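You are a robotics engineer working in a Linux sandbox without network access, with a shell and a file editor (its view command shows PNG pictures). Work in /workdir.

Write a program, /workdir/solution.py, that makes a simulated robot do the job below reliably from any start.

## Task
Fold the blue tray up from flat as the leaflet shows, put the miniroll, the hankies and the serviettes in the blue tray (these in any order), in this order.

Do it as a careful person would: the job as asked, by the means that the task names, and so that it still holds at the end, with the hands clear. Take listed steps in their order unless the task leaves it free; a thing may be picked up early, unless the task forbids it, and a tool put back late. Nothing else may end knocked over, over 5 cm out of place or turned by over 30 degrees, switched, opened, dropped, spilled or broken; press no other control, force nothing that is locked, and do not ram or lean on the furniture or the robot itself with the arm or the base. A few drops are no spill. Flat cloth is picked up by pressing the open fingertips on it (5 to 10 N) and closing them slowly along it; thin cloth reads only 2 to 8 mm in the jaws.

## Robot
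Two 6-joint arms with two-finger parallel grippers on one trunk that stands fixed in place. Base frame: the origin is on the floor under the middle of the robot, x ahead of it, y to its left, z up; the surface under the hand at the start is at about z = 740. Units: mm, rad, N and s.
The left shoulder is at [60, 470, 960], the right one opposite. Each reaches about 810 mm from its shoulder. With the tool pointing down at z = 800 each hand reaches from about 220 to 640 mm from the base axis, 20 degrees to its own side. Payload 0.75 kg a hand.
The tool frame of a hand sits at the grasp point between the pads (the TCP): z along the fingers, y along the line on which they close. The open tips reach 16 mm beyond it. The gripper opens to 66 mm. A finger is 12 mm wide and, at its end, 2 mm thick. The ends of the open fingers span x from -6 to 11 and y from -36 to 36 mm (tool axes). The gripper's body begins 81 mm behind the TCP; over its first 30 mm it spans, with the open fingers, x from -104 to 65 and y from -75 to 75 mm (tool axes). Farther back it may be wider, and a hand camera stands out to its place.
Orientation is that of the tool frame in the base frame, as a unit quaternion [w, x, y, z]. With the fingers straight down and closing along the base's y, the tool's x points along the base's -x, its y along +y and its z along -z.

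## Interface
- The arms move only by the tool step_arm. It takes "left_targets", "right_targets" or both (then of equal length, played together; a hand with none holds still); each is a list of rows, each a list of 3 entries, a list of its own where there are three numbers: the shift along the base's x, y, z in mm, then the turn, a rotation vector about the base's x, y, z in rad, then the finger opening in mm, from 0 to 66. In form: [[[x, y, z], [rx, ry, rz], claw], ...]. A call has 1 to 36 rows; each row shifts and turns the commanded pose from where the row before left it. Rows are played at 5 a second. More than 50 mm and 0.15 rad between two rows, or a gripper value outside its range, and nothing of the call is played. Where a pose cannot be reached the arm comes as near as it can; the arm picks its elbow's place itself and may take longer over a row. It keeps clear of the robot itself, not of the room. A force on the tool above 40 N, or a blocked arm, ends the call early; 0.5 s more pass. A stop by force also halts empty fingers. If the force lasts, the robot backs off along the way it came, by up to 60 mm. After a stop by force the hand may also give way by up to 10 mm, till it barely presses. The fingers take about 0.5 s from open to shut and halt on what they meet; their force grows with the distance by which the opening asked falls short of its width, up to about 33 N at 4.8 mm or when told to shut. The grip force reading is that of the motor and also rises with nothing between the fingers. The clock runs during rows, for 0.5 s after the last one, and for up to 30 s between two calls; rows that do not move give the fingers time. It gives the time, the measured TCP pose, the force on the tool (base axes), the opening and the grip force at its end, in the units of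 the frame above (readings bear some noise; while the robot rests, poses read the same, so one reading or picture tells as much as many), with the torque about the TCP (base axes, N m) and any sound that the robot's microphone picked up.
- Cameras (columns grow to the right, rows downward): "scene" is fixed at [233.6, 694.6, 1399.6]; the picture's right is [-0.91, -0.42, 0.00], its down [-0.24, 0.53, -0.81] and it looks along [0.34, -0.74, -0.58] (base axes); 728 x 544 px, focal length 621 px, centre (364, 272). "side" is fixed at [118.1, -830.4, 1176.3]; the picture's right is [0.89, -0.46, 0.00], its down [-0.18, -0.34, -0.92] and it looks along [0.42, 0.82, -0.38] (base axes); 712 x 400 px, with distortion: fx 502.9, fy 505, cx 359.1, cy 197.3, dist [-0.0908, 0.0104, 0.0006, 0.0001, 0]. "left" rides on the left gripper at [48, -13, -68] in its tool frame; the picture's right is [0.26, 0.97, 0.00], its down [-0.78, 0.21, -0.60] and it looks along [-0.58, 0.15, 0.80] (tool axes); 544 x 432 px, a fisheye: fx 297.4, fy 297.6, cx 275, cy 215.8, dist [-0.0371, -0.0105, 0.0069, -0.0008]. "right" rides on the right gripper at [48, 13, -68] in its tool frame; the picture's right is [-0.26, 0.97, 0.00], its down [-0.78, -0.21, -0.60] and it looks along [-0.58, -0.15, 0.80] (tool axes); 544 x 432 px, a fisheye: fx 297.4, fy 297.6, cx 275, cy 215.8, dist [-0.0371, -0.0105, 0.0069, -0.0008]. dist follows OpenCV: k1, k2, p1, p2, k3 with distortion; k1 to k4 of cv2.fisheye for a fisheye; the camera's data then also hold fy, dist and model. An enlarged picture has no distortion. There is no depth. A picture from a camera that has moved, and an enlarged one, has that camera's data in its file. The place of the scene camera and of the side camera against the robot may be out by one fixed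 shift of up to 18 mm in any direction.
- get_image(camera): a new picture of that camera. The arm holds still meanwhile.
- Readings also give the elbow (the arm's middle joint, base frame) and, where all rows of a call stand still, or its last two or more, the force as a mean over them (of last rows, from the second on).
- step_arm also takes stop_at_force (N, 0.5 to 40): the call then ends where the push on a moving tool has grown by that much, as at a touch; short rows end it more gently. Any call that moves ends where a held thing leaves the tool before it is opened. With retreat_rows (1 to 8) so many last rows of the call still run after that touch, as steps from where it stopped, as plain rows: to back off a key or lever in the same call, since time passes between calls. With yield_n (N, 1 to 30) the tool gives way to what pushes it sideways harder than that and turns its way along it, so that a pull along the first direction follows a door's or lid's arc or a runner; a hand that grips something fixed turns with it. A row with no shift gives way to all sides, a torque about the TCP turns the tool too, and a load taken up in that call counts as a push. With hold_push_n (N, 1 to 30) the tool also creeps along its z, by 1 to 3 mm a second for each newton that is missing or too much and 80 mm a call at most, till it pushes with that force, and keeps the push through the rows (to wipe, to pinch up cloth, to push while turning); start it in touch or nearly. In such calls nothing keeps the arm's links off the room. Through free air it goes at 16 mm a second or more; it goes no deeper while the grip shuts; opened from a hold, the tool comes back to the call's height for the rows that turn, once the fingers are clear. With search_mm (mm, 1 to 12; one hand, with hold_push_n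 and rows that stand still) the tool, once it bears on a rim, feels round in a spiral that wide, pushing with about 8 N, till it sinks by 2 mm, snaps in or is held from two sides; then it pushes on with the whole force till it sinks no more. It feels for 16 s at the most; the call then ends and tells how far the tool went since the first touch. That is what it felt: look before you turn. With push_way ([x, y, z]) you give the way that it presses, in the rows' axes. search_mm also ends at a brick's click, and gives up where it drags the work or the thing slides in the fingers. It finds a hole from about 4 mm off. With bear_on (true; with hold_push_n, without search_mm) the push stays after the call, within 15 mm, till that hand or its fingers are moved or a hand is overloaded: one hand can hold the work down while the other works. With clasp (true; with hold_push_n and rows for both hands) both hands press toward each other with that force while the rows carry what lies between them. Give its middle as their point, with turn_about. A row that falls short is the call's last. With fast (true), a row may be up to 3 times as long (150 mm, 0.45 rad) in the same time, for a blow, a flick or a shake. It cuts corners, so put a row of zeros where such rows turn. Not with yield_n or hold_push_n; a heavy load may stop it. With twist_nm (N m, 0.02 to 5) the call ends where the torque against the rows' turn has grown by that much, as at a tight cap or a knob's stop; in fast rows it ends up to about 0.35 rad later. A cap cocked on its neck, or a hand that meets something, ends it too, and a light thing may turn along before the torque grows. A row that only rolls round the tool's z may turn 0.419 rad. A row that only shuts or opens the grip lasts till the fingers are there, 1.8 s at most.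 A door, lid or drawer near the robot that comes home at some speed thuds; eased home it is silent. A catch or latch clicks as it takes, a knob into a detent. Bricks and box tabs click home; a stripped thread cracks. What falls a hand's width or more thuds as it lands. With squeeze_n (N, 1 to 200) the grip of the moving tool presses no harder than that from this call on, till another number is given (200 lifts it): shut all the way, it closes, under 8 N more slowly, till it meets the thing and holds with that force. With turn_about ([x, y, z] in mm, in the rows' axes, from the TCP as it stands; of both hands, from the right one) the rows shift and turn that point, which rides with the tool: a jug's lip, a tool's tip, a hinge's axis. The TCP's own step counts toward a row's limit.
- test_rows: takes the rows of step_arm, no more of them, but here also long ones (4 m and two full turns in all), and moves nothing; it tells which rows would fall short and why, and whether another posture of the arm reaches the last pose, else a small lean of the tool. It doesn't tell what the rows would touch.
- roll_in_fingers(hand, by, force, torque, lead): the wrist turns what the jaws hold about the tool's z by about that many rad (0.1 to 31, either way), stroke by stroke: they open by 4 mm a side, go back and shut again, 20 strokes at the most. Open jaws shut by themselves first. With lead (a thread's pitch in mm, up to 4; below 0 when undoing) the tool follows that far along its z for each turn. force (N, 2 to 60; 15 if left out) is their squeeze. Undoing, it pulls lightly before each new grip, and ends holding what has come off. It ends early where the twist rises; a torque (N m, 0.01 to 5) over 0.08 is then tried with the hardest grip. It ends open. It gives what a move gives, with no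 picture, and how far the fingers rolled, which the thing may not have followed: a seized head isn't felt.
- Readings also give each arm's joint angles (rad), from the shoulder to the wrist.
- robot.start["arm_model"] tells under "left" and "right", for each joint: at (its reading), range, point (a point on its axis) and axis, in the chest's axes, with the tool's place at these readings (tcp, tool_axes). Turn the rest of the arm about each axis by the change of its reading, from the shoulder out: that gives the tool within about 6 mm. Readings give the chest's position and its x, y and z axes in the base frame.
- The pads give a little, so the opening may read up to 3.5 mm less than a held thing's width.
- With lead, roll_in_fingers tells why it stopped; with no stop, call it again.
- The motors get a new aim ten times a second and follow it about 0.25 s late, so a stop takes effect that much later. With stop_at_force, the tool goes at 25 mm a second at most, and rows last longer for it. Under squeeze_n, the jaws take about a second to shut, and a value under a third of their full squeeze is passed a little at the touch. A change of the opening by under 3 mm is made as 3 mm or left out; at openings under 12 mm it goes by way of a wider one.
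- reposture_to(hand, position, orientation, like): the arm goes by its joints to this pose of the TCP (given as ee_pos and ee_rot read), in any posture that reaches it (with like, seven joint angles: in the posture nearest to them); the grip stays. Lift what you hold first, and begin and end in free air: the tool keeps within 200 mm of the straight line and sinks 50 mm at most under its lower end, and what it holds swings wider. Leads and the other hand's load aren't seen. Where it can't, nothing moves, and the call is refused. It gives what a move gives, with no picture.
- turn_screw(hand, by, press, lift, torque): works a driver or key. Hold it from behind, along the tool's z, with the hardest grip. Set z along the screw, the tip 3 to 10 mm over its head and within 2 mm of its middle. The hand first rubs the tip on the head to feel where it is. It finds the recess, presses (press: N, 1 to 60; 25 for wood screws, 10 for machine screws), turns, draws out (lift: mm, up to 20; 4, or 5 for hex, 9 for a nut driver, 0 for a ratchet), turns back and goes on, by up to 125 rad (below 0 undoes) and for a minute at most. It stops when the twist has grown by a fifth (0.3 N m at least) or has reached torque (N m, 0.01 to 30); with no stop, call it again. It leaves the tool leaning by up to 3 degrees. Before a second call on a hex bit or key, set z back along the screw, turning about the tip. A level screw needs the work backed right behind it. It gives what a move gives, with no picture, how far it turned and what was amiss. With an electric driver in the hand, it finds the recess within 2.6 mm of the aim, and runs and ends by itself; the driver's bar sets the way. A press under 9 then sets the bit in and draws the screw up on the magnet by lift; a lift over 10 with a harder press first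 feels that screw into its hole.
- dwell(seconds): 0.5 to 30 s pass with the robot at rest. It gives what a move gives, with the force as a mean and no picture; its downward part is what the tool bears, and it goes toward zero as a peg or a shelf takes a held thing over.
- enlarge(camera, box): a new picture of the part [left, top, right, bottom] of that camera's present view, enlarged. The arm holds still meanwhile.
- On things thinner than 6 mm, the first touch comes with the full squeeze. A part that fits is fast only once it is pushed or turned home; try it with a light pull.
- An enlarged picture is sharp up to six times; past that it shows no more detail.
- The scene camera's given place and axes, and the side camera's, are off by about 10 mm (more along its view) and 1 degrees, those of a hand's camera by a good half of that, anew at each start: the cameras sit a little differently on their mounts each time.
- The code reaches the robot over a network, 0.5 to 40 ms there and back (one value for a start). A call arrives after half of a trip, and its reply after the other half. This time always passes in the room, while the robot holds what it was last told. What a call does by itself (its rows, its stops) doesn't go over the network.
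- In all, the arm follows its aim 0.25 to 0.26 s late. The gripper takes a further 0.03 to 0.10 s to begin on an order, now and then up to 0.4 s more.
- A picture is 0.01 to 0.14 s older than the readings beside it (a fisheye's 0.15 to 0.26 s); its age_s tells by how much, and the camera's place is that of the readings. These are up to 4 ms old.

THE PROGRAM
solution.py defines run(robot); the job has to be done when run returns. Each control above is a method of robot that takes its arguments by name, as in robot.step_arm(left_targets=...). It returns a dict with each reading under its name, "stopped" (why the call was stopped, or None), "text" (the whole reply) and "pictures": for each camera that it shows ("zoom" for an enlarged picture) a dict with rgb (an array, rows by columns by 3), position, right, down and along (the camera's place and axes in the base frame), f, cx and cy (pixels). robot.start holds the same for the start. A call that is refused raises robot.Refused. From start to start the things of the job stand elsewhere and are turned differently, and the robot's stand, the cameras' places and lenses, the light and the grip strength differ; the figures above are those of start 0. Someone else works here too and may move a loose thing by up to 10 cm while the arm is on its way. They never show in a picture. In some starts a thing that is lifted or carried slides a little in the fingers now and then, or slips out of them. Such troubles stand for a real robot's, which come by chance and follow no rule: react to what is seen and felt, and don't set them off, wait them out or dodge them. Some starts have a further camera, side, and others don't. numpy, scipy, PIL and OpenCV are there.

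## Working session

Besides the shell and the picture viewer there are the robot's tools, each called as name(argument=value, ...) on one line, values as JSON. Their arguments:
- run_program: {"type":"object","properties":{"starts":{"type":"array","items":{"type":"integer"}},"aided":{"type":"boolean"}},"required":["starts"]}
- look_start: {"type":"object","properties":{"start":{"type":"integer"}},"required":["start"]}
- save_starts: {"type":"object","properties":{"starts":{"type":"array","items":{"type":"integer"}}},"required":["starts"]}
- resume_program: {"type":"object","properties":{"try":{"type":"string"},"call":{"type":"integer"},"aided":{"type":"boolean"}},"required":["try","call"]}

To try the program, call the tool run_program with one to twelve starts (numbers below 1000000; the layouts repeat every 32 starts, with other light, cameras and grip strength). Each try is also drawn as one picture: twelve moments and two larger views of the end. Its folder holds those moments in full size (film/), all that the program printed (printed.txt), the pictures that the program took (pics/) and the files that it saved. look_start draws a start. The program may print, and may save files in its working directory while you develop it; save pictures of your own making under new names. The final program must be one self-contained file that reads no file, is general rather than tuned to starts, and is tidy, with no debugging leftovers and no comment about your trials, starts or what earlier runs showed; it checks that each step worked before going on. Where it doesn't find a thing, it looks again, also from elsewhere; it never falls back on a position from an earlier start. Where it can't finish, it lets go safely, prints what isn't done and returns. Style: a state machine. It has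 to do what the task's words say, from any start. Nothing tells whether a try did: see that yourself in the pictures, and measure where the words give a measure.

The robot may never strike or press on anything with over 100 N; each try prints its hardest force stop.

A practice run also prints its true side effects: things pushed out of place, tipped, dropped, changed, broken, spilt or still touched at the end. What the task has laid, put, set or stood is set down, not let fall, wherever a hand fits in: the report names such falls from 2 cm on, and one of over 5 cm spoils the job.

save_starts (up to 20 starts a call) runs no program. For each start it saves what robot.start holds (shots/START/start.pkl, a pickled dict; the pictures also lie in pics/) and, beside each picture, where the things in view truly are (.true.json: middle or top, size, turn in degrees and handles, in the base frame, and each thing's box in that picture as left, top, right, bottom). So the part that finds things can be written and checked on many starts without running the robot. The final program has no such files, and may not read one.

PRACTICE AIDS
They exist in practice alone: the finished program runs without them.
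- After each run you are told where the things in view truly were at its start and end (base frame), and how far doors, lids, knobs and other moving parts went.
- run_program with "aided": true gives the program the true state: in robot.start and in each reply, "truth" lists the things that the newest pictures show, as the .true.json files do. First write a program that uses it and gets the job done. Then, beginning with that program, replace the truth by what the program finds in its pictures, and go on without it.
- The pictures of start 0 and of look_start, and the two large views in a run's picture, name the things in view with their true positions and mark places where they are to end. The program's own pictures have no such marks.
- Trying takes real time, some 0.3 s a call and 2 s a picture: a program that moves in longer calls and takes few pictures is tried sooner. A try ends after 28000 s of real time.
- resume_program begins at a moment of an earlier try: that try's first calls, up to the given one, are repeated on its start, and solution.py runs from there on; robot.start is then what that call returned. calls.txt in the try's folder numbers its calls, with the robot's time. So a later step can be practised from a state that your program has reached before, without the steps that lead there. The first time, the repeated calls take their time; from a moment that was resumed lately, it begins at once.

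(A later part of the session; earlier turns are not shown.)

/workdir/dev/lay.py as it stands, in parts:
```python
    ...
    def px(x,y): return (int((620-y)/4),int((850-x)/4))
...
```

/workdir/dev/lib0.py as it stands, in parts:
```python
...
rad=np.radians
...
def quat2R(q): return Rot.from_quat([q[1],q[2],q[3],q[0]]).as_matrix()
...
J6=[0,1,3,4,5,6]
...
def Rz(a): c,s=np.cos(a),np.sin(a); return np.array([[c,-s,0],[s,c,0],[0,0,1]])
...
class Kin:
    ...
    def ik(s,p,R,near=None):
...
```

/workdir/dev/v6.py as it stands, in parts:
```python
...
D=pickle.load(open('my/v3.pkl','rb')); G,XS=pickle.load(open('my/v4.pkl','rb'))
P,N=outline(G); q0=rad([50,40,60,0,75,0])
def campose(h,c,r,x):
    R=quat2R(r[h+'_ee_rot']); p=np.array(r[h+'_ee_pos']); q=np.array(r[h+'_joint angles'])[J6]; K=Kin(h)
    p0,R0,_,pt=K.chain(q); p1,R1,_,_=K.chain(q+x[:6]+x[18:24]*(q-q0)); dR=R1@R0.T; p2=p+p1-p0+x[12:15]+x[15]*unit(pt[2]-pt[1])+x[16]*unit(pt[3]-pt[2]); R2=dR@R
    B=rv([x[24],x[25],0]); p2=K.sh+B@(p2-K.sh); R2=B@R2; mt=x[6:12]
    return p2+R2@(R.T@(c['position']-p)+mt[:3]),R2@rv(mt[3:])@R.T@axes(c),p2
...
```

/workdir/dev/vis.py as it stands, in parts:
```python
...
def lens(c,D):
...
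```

```bash
cd /workdir; cat > dev/v7.py <<'E'
exec(open('dev/v6.py').read().split('for name,SS')[0])
SS=np.array([.1]*6+[5]*3+[.01]*3+[1e-3]*3+[1e-3]*3+[1e-6]*6+[1e-6]*2)
np.set_printoptions(precision=2,suppress=True,linewidth=220,floatmode='fixed',sign=' ')
V=[v for s in D for v in D[s]]
for s in D:
  for h in ('right','left'):
    L=[v for v in D[s] if v[0]==h]; cen,yaw=L[0][-2:]; n_=len(L)
    def pr(x,v,P):
        p,A,_=campose(h,v[1],v[2],x); return lens(v[1],(P@Rz(yaw).T+cen-p)@A)
    def full(y,i):
        x=np.zeros(26); x[:12]=y[:12]; x[:6]+=y[12+6*i:18+6*i]; return x
    S=np.r_[SS[:12],np.tile(rad([.3,.15,.15,.5,.4,.5]),n_)]
    per=lambda y:[((pr(full(y,i),v,P)-v[5])*v[6]).sum(1)[v[4]] for i,v in enumerate(L)]
    from scipy.sparse import lil_matrix
    rows=sum(v[4].sum() for v in L); sp=lil_matrix((rows+len(S),len(S))); k=0
    for i,v in enumerate(L): m=v[4].sum(); sp[k:k+m,:12]=1; sp[k:k+m,12+6*i:18+6*i]=1; k+=m
    for j in range(len(S)): sp[rows+j,j]=1
    from scipy.optimize._numdiff import approx_derivative
    f=lambda y:np.r_[np.concatenate(per(y*S))/.4,y]
    y=np.zeros(len(S))
    for it in range(6):
        J=approx_derivative(f,y,sparsity=sp.tocsr(),method='2-point',abs_step=1e-4).toarray(); r=f(y); w=np.ones(len(r))
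        if it>1: w[:rows]=1/np.sqrt(1+(r[:rows]/2)**2)
        y-=np.linalg.lstsq(J*w[:,None],r*w,rcond=None)[0]
    y*=S; print(s,h,'dq',np.degrees(y[:6]),'mt',y[6:9],np.degrees(y[9:12])); pq=None
    for i,(v,o) in enumerate(zip(L,per(y))):
        q=np.degrees(np.array(v[2][h+'_joint angles'])[J6]); print('  ',' '.join('%4d'%a for a in q),''.join('+-'[int(a<0)] for a in q-pq) if pq is not None else '      ',np.degrees(y[12+6*i:18+6*i]),'%.2f'%np.sqrt(np.mean(o**2))); pq=q
E
time python3 dev/v7.py
```

```text
7 right dq [ 1.66  0.92 -1.13 -4.36 -0.17 -5.20] mt [-1.83 -4.15 -6.42] [ 0.07 -0.19 -0.02]
     35    7   83    0   90   35        [-0.01 -0.11 -0.04  0.01  0.39 -0.03] 0.25
     64   34   66  -23   72 -150 ++---- [ 0.19  0.08  0.02 -0.07  0.14 -0.04] 0.25
     62   41   69  -26   63 -110 -++--+ [ 0.28  0.14  0.01 -0.18  0.09  0.15] 0.35
     54   50   36  -13   90  -91 -+-+++ [ 0.02 -0.02 -0.03  0.16  0.04  0.05] 0.34
     49   51   48   -2   61  -88 -+++-+ [ 0.05 -0.14 -0.04 -0.12  0.10  0.03] 0.29
     54   60   18   -5  100  -46 ++--++ [-0.06 -0.02 -0.01  0.18 -0.05 -0.09] 0.23
     41   20   98   18   40  -39 --++-+ [ 0.12 -0.03  0.08 -0.16 -0.11  0.17] 0.22
     43   50   37    6   92  -27 ++--++ [ 0.04 -0.04  0.02  0.03 -0.05  0.05] 0.33
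     33   51   57   35   67  -10 -+++-+ [ 0.03  0.03  0.03  0.04 -0.29  0.09] 0.35
     59   48   55  -21   77   -1 +---++ [-0.14  0.00 -0.01  0.14 -0.07 -0.33] 0.28
     51   21  105    0   27   22 --++-+ [ 0.01  0.07 -0.10 -0.06  0.04 -0.00] 0.25
     52   37   73    0   47   38 ++--++ [-0.04  0.03  0.03 -0.12 -0.23 -0.11] 0.24
     44   56   25   10   90   78 -+-+++ [-0.05  0.02 -0.01 -0.11 -0.17  0.16] 0.32
     52   47   45    0   89   82 +-+--+ [-0.15  0.01 -0.05  0.18  0.06 -0.09] 0.36
     41   39   68   22   60   90 --++-+ [-0.00  0.02  0.03 -0.15  0.02  0.22] 0.29
     48   27   86    0   49   96 +-+--+ [-0.06 -0.04  0.04  0.05  0.15  0.08] 0.37
     71   40   64  -28   72   96 ++--++ [-0.17 -0.05 -0.05  0.16  0.04 -0.44] 0.32
     50   55   28    0   97   98 -+-+++ [-0.07  0.02  0.00 -0.02  0.02  0.01] 0.33
     65   50   52  -25   69  106 +-+--+ [-0.12 -0.05 -0.02  0.04  0.04 -0.30] 0.38
     47   39   67    6   67  107 --++-+ [-0.10  0.03  0.02  0.13  0.07  0.04] 0.27
     32   46   47   24   79  122 -+-+++ [ 0.05  0.04  0.06  0.00  0.04  0.11] 0.48
     36   60   26   27   83  135 ++-+++ [ 0.13 -0.00  0.01 -0.03 -0.19  0.26] 0.39
     57   42   54   -9   65  135 +-+--+ [ 0.07  0.00 -0.01 -0.12 -0.06 -0.02] 0.18
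7 left dq [-1.24 -1.08  0.80  3.84 -0.11  1.88] mt [-8.18  4.44 10.67] [ 0.42 -0.29 -0.04]
     61   22   61    0   97   61        [ 0.00 -0.11 -0.09 -0.17  0.14  0.00] 0.22
     48   47   52   -7   68 -115 -+---- [ 0.07  0.08  0.11  0.13  0.09 -0.08] 0.28
     44   48   44    7   88  -26 -+-+++ [ 0.13  0.11  0.04 -0.17 -0.07  0.25] 0.27
     51   61   15    1  103   -9 ++--++ [-0.02 -0.10 -0.08  0.23 -0.60  0.29] 0.37
     42   31   91   23   32   -7 --++-+ [-0.05 -0.03  0.07  0.13  0.06 -0.13] 0.42
     52   35   81    1   43    2 ++--++ [-0.07  0.09  0.05  0.20 -0.21 -0.38] 0.35
     49   26   94    3   32   23 --++-+ [ 0.01  0.04 -0.12  0.05  0.08 -0.16] 0.30
     48   57   23    0   99   53 -+--++ [ 0.04  0.09  0.06 -0.19  0.13  0.30] 0.31
     52   41   62   -2   66   74 +-+--+ [-0.03  0.05  0.05 -0.04  0.05 -0.12] 0.20
     48   59   26    0   94   80 -+-+++ [-0.01  0.09  0.08 -0.13  0.18  0.21] 0.32
     35   40   71   19   52   92 --++-+ [-0.20  0.10  0.09 -0.02  0.20 -0.39] 0.48
     46   25   94    6   37  101 +-+--+ [-0.09  0.01 -0.01  0.17  0.19 -0.24] 0.36
     56   58   20   -6  100  112 ++--++ [ 0.20 -0.43 -0.23 -0.17 -0.23  0.46] 0.29
25 right dq [-2.86 -1.62  1.35  7.37  0.47 -0.27] mt [-0.43 -5.53 12.43] [ 0.06  0.20  0.08]
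     42   15   83    0   81   42        [-0.14 -0.03 -0.20 -0.30 -0.18 -0.23] 0.38
     48   59   13    0  107 -129 ++-++- [-0.19 -0.44 -0.25  0.44 -0.53  0.40] 0.39
     53   28   77   -9   64 -124 +-+--+ [ 0.11  0.17  0.18  0.20  0.50  0.02] 0.40
     31   26   89   27   59  -85 --++-+ [-0.23  0.03 -0.22 -0.10  0.28 -0.33] 0.28
     45   50   49    6   88  -68 ++--++ [-0.12  0.05  0.10 -0.05 -0.02 -0.28] 0.37
     43   46   44    4   93  -61 ----++ [-0.19  0.06  0.06  0.07 -0.10 -0.24] 0.23
     50   42   59    0   80  -45 +-+--+ [-0.00 -0.04  0.09 -0.03 -0.08 -0.11] 0.34
     54   48   50    0   83  -17 ++--++ [ 0.08 -0.03  0.05 -0.05  0.06  0.12] 0.24
     47   29   89   18   48  -11 --++-+ [-0.06  0.01 -0.04  0.06  0.09 -0.24] 0.33
     53   54   34    0   92   19 ++--++ [ 0.19  0.05  0.09 -0.16 -0.07  0.34] 0.47
     55   53   41    0   86   39 +-+--+ [ 0.20  0.04  0.12 -0.15 -0.09  0.33] 0.45
     50   32   72    0   76   41 --++-+ [ 0.00  0.03 -0.13 -0.15 -0.07 -0.06] 0.46
     39   24   91   15   53   44 --++-+ [-0.27  0.05 -0.20  0.05  0.19 -0.50] 0.42
     49   36   64    0   80   50 ++--++ [ 0.05  0.08 -0.14 -0.17 -0.06  0.04] 0.43
     45   49   39   14   91   55 -+-+++ [-0.07  0.13  0.02 -0.09  0.02  0.05] 0.32
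     50   60   18    4  112   57 ++--++ [ 0.08 -0.11 -0.09  0.05 -0.34  0.61] 0.38
     66   10  113  -27   38   68 +-+--+ [ 0.18 -0.45 -0.05  0.33  0.11 -0.41] 0.35
     79   57   37  -30   99   73 ++--++ [ 0.68  0.05  0.29 -0.14  0.10  1.14] 0.59
     52   50   45    0   86   89 --++-+ [-0.11  0.06  0.01  0.10  0.04 -0.13] 0.21
     39   60   31   19  101  103 -+-+++ [-0.17  0.24  0.12 -0.11  0.03 -0.17] 0.36
     53   46   46    0   88  106 +-+--+ [ 0.03  0.04  0.03  0.00  0.02  0.05] 0.30
     51   27   77    8   55  134 --++-+ [-0.11 -0.11  0.09  0.29  0.15 -0.43] 0.49
     48   52   43    0   84  145 -+--++ [ 0.04  0.12  0.08 -0.03 -0.02  0.01] 0.26
25 left dq [ 0.63  0.77 -0.45 -2.47 -0.03 -1.77] mt [ 3.32  2.61 -3.04] [ 0.48  0.11 -0.02]
     61   23   57    0   99   61        [ 0.41 -0.10 -0.06 -0.16  0.35  0.34] 0.28
     63   37   83  -31   33  -55 +++--- [-0.07 -0.01  0.00  0.07 -0.16 -0.05] 0.22
     52   40   57    4   78  -23 -+-+++ [-0.03 -0.03  0.02  0.09 -0.07  0.04] 0.29
     57   60   24    0   96   12 ++--++ [-0.15  0.01 -0.02  0.17 -0.09 -0.25] 0.26
     56   44   58    0   77   33 --+--+ [-0.11  0.01  0.01  0.08  0.05 -0.15] 0.36
     55   43   54   -3   84   43 ----++ [-0.03 -0.03  0.03  0.06  0.02 -0.39] 0.34
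     70   61   29  -24   95   59 ++--++ [-0.13  0.00 -0.01 -0.05 -0.03 -0.34] 0.35
     51   18   96   13   46   79 --++-+ [ 0.04 -0.01 -0.00  0.04  0.07  0.28] 0.39
     63   35   66   -6   61   90 ++--++ [ 0.03  0.05  0.07 -0.05 -0.13  0.11] 0.42
     68   24  107  -45   26   94 +-+--+ [-0.28  0.04 -0.02  0.52 -0.02 -0.55] 0.40
     63   30   88  -21   35  107 -+-+++ [-0.17  0.13 -0.00 -0.46 -0.03  0.37] 0.33
     62   54   28   -8   96  142 -+-+++ [ 0.25  0.06  0.01 -0.20  0.05  0.18] 0.29
     44   57   35   15   84  146 -+++-+ [ 0.23 -0.12 -0.04 -0.14 -0.01  0.39] 0.32
real	0m2.077s
user	0m3.834s
sys	0m0.079s
```

```bash
cd /workdir
cat dev/lay.py; python3 -c "
from PIL import Image; print(Image.open('my/lay.png').size)"
```

```text
import sys; sys.path.insert(0,'dev')
from geo import *
T=truth(0)
for k,t in T.items(): print(k,{a:b for a,b in t.items() if a not in('name','box')})
ims=[]
for s in range(32):
    S=start(s); T=truth(s)
    best=None
    c=S['pictures']['scene']
    im=ortho(c,740,100,850,-620,620,4.)
    im=im.copy()
    def px(x,y): return (int((620-y)/4),int((850-x)/4))
    for n,col in (('miniroll',(255,0,255)),('hankies',(0,255,0)),('serviettes',(255,128,0))):
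        if n in T:
            p=T[n]['centre']; cv2.circle(im,px(p[0],p[1]),10,col,1)
    xc=400
    pts=[(-130,-165),(-66,-165),(-66,-243),(66,-243),(66,-165),(130,-165),(130,165),(66,165),(66,243),(-66,243),(-66,165),(-130,165)]
    cv2.polylines(im,[np.array([px(xc+a,b) for a,b in pts])],True,(255,255,0),1)
    cv2.putText(im,str(s),(3,14),0,.5,(255,255,0),1)
    ims.append(im)
M=np.vstack([np.hstack(ims[i*4:i*4+4]) for i in range(8)])
cv2.imwrite('my/lay.png',M[...,::-1]); print(M.shape)
(1240, 1504)
```

View /workdir/my/lay.png

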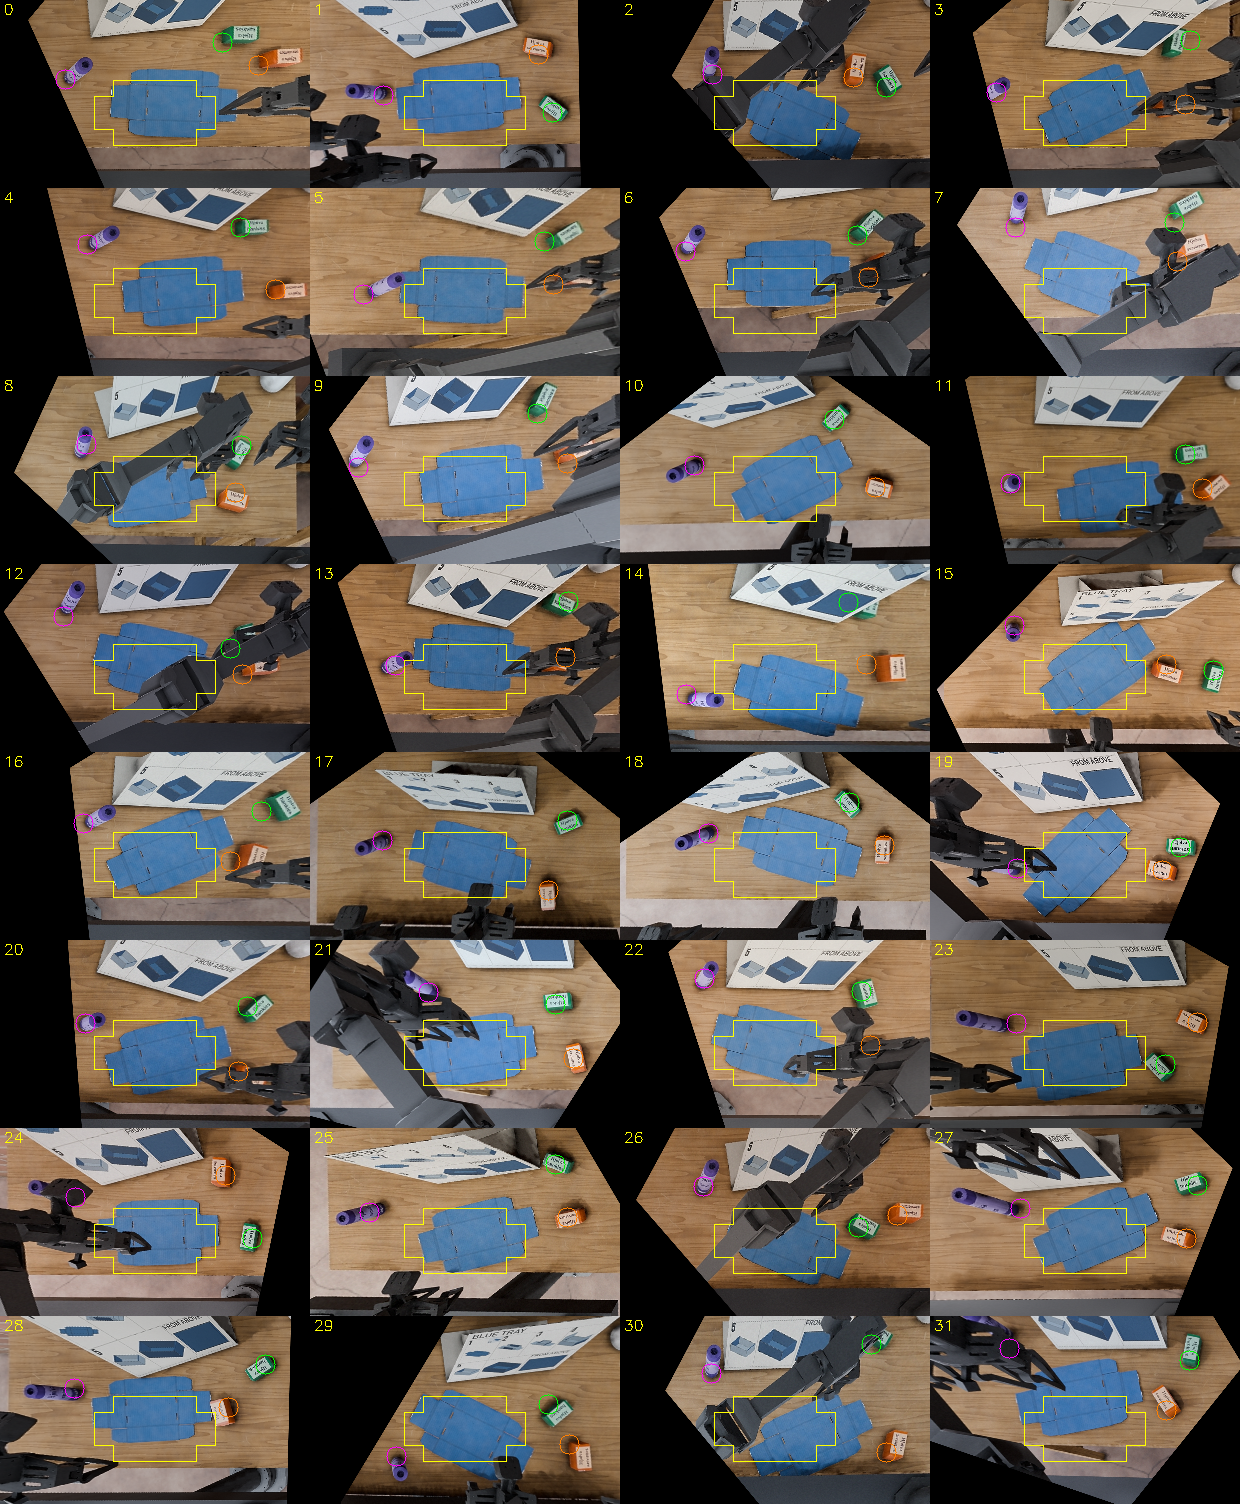

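```bash
cd /workdir; cat > dev/v8.py <<'E'
import sys; sys.path.insert(0,'dev')
from v1 import *
exec(open('dev/lib0.py').read().split('class Arm')[0].split('np.set_printoptions')[1].split('\n',1)[1])
np.set_printoptions(precision=1,suppress=True,linewidth=220,floatmode='fixed',sign=' ')
from PIL import Image
for s in (7,25):
    L=pickle.load(open(f'runs/046_start{s}/cal.pkl','rb')); pq={}
    for h,c,r,t,R in L:
        K=Kin(h); q=np.array(r[h+'_joint angles'])[J6]; qc=K.ik(t-16*R[:,2],R,q); qm=K.ik(np.array(r[h+'_ee_pos']),quat2R(r[h+'_ee_rot']),q)
        if h in pq and (h=='right' or s==7): print(s,h[0],' '.join('%4d'%a for a in np.degrees(q)),''.join('+-'[int(a<0)] for a in qc-pq[h]),(qm-qc)*1000,r[h+'_ee_pos']-(t-16*R[:,2]))
        pq[h]=qc
M=Image.new('RGB',(1500,880))
L=pickle.load(open(f'runs/046_start7/cal.pkl','rb'))
for k,i in enumerate((5,12,26,30)):
    im=Image.fromarray(L[i][1]['rgb']); M.paste(im.crop((90,90,465,310)).resize((750,440),Image.BICUBIC),(k%2*750,k//2*440))
M.save('my/m.png')
E
python3 dev/v8.py
```

```text
7 r   64   34   66  -23   72 -150 ++---- [  4.8  22.1 -28.9   1.3  52.7 -10.4] [-2.9 -2.7 -3.9]
7 r   62   41   69  -26   63 -110 -++--+ [ -6.6  20.6 -15.4  20.0  33.6 -25.2] [-0.7 -5.5 -8.6]
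7 r   54   50   36  -13   90  -91 -+-+++ [-11.1  41.4 -60.0  20.3  56.1 -17.9] [ 0.9 -3.1 -6.9]
7 r   49   51   48   -2   61  -88 -+++-+ [-10.8  32.0 -20.2  25.6  32.4 -14.6] [ -1.0  -5.1 -15.3]
7 r   54   60   18   -5  100  -46 ++--++ [ -3.2 -55.5 130.8  21.0 -64.1  -6.1] [-21.7 -27.4 -15.3]
7 r   41   20   98   18   40  -39 --++-+ [ -8.7   1.7  21.3  27.8  -3.1 -31.7] [-3.5 -4.5 -6.9]
7 r   43   50   37    6   92  -27 ++--++ [ -4.9 -14.7  57.1  13.0 -30.4 -16.0] [-2.5 -2.6 -8.4]
7 r   33   51   57   35   67  -10 -+++-+ [ -3.1  -5.7  48.3   8.5 -27.0 -17.4] [ -4.0  -4.8 -10.7]
7 r   59   48   55  -21   77   -1 +---++ [  0.4  -2.8  41.8  13.1 -29.1 -17.3] [ -5.0  -2.5 -11.7]
7 r   51   21  105    0   27   22 --++-+ [ -0.2  -2.9  26.3  -4.1 -15.0  -0.2] [-3.6 -5.3 -5.9]
7 r   52   37   73    0   47   38 ++--++ [  2.4  -8.3  34.5 -10.6 -20.4   3.4] [-3.2 -4.5 -5.9]
7 r   44   56   25   10   90   78 -+-+++ [  2.1  -7.0  36.3 -17.9 -10.8  -4.2] [-0.6 -3.7 -7.9]
7 r   52   47   45    0   89   82 +-+--+ [ 11.6   9.2  17.2 -17.4   5.3  -0.7] [ -5.5  -2.2 -10.2]
7 r   41   39   68   22   60   90 --++-+ [  3.6   8.7  10.9 -27.3   6.5  20.7] [ -3.0  -5.3 -10.6]
7 r   48   27   86    0   49   96 +-+--+ [ 11.6   3.8  17.3 -30.8   1.4  17.6] [-5.0 -3.4 -7.9]
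7 r   71   40   64  -28   72   96 ++--++ [ 12.6   0.7  22.6 -18.1  -0.6   9.8] [-5.0 -2.6 -5.8]
7 r   50   55   28    0   97   98 -+-+++ [  1.2  16.8 -10.0 -14.8  16.0  -3.1] [ 0.3 -3.2 -6.7]
7 r   65   50   52  -25   69  106 +-+--+ [ 13.1  19.3   8.0 -19.9  10.0   5.2] [ -5.6  -2.2 -12.7]
7 r   47   39   67    6   67  107 --++-+ [ -0.5  10.2  14.0 -22.6   5.8   9.7] [ -0.8  -7.4 -10.7]
7 r   32   46   47   24   79  122 -+-+++ [ -1.5  20.1 -22.3 -27.8  32.2  14.8] [ 0.5 -5.9 -7.4]
7 r   36   60   26   27   83  135 ++-+++ [ 11.5  40.5 -61.9 -25.1  50.4  24.3] [-4.8  0.9 -8.5]
7 r   57   42   54   -9   65  135 +-+--+ [ 11.4  25.0  -3.2 -14.6  21.1   3.8] [ -5.4  -1.0 -15.0]
7 l   48   47   52   -7   68 -115 -+---- [  1.5  29.1 -44.2   3.4  65.1  -1.6] [-3.3  2.6 -5.3]
7 l   44   48   44    7   88  -26 -+-+++ [ -8.1  22.9 -12.6  16.6  26.5  -3.0] [-1.7  3.4 -8.7]
7 l   51   61   15    1  103   -9 ++--++ [ -3.4 -27.4  73.6  19.7 -30.0  -2.7] [-14.9  15.8 -10.9]
7 l   42   31   91   23   32   -7 --++-+ [ -6.9   1.0  18.4  30.6   7.7 -23.6] [-4.6  4.7 -6.4]
7 l   52   35   81    1   43    2 ++--++ [ -4.1  -1.2  14.4  31.7   3.5 -32.1] [-4.7  2.8 -4.5]
7 l   49   26   94    3   32   23 --++-+ [ -5.5  -4.6  26.7  29.2  -9.8 -27.0] [-4.3  4.9 -5.9]
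7 l   48   57   23    0   99   53 -+--++ [  -1.6 -100.9  201.5    1.3 -102.1   -2.9] [-19.7  22.9  -7.9]
7 l   52   41   62   -2   66   74 +-+--+ [  3.8  -6.8  35.6  -5.7 -14.9   8.2] [-4.5  4.0 -7.1]
7 l   48   59   26    0   94   80 -+-+++ [ -2.6 -36.8  75.5  -5.3 -36.8  -0.3] [ 0.2  3.8 -0.8]
7 l   35   40   71   19   52   92 --++-+ [  4.6  -5.1  30.9 -20.6 -10.9  22.8] [-5.2  4.9 -8.0]
7 l   46   25   94    6   37  101 +-+--+ [  8.5 -11.2  28.7 -25.6  -7.9  30.2] [-6.0  4.5 -3.7]
7 l   56   58   20   -6  100  112 ++--++ [ 13.3 -80.6 139.9 -18.2 -67.4  12.0] [-32.6  41.3  -7.5]
25 r   48   59   13    0  107 -129 ++-++- [ 0.0  0.0  0.0  0.0  0.0  0.0] [ 0.0  0.0  0.0]
25 r   53   28   77   -9   64 -124 +-+--+ [  5.1  17.3  23.5   0.8  10.0   0.7] [ -7.3  -5.4 -17.2]
25 r   31   26   89   27   59  -85 --++-+ [-2.0 10.3 14.2 -3.0  4.6 -0.9] [-4.4 -4.1 -9.4]
25 r   45   50   49    6   88  -68 ++--++ [ 7.9 -0.2 31.6  0.1 -6.7  0.3] [-7.6 -1.6 -8.6]
25 r   43   46   44    4   93  -61 ----++ [ 0.4  3.9 34.2 -2.0 -5.5  7.0] [ -4.2  -4.2 -12.0]
25 r   50   42   59    0   80  -45 +-+--+ [  6.5   6.2  35.1   3.3 -11.5  -3.6] [ -7.7  -2.8 -13.6]
25 r   54   48   50    0   83  -17 ++-+++ [ 4.2  7.9 16.7 -2.3  5.7 -0.6] [-4.9 -3.7 -9.3]
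25 r   47   29   89   18   48  -11 --++-+ [ 1.9 12.4 15.2 -3.2  1.5  8.6] [ -4.9  -4.5 -11.4]
25 r   53   54   34    0   92   19 ++--++ [ 5.4  5.0 29.2  0.1 -7.0 -0.1] [ -5.2  -1.7 -11.6]
25 r   55   53   41    0   86   39 +-++-+ [ 6.8 16.3  6.5 -4.3  8.5  3.7] [ -5.1  -2.1 -11.2]
25 r   50   32   72    0   76   41 --++-+ [ 5.0 17.9 11.4 -3.9  0.4  8.1] [ -3.9  -2.0 -12.2]
25 r   39   24   91   15   53   44 --++-+ [ 1.0  1.9 25.9 -2.0 -6.9  5.7] [-5.4 -4.6 -8.9]
25 r   49   36   64    0   80   50 ++--++ [ 7.9  6.6 18.0 -6.2  1.5  7.6] [-5.5 -2.0 -8.7]
25 r   45   49   39   14   91   55 -+-+++ [ 1.7  7.0 23.4 -1.3 -3.3  0.3] [ -3.3  -2.3 -11.0]
25 r   50   60   18    4  112   57 ++--++ [  9.6 -44.2 114.2  -5.9 -57.5   0.6] [-7.6 -2.0 -8.4]
25 r   66   10  113  -27   38   68 +-+--+ [12.2 -1.0 17.6 -3.4  5.3  7.9] [-6.6 -3.8 -5.3]
25 r   79   57   37  -30   99   73 ++--++ [  6.2  11.4  12.0   2.6   5.5   1.7] [-4.5 -2.8 -9.2]
25 r   52   50   45    0   86   89 --++-+ [-2.5 15.1 26.0 -4.4 -4.6  2.2] [ -1.9  -6.1 -16.2]
25 r   39   60   31   19  101  103 -+-+++ [ -2.1  -5.1  42.9  -5.3 -15.0  -1.6] [-2.2 -4.3 -9.1]
25 r   53   46   46    0   88  106 +-+--+ [  8.3   9.9  31.7  -4.9 -12.0   6.4] [ -5.7  -1.7 -14.9]
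25 r   51   27   77    8   55  134 --++-+ [ 1.5 11.1 18.3 -2.5 -0.1 -0.1] [ -3.5  -3.7 -12.7]
25 r   48   52   43    0   84  145 -+--++ [-1.4  5.3 25.8 -0.8 -4.8  2.2] [ -2.9  -4.7 -10.7]
```

View /workdir/my/m.png

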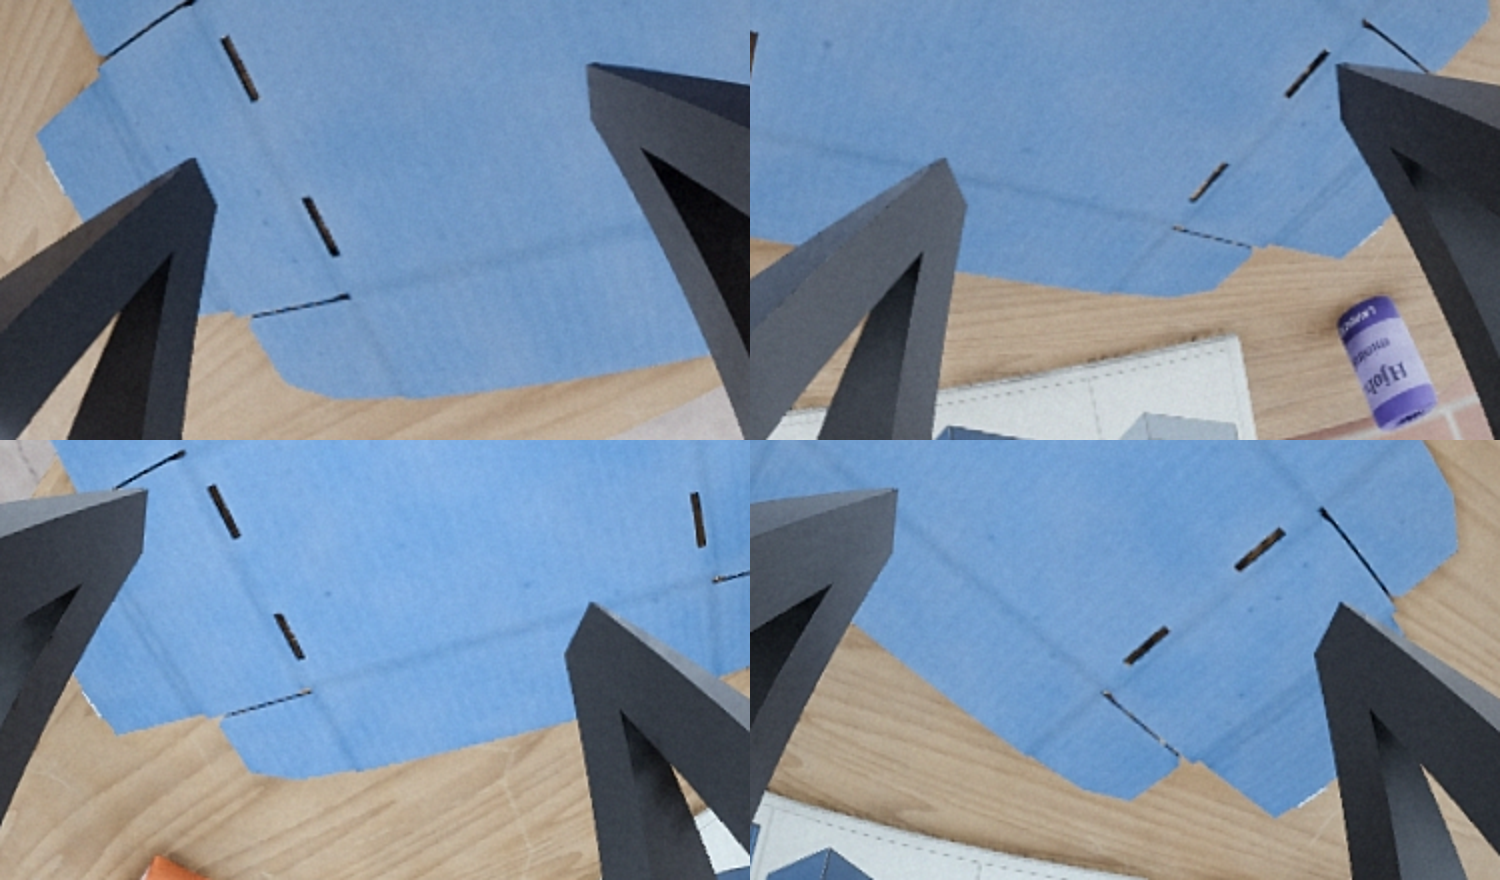

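```bash
cd /workdir; ls dev; wc -l dev/*.py | tail -50
```

```text
e1.py
e10.py
e11.py
e12.py
e13.py
e14.py
e15.py
e16.py
e17.py
e18.py
e19.py
e2.py
e20.py
e3.py
e4.py
e5.py
e6.py
e7.py
e8.py
e9.py
geo.py
hull.py
id.py
id2.py
kin.py
lay.py
lib0.py
mk.sh
mont.py
ops.py
p.sh
v1.py
v2.py
v3.py
v4.py
v5.py
v6.py
v7.py
v8.py
vis.py
   27 dev/e1.py
   13 dev/e10.py
   18 dev/e11.py
   13 dev/e12.py
   13 dev/e13.py
    8 dev/e14.py
    9 dev/e15.py
    4 dev/e16.py
   13 dev/e17.py
   13 dev/e18.py
    8 dev/e19.py
   39 dev/e2.py
   21 dev/e20.py
   18 dev/e3.py
   37 dev/e4.py
   22 dev/e5.py
   42 dev/e6.py
   10 dev/e7.py
   16 dev/e8.py
    9 dev/e9.py
   30 dev/geo.py
   19 dev/hull.py
   11 dev/id.py
   15 dev/id2.py
   24 dev/kin.py
   22 dev/lay.py
  156 dev/lib0.py
   23 dev/mont.py
  416 dev/ops.py
   49 dev/v1.py
   16 dev/v2.py
   15 dev/v3.py
   37 dev/v4.py
   23 dev/v5.py
   27 dev/v6.py
   27 dev/v7.py
   16 dev/v8.py
   24 dev/vis.py
 1303 total
```

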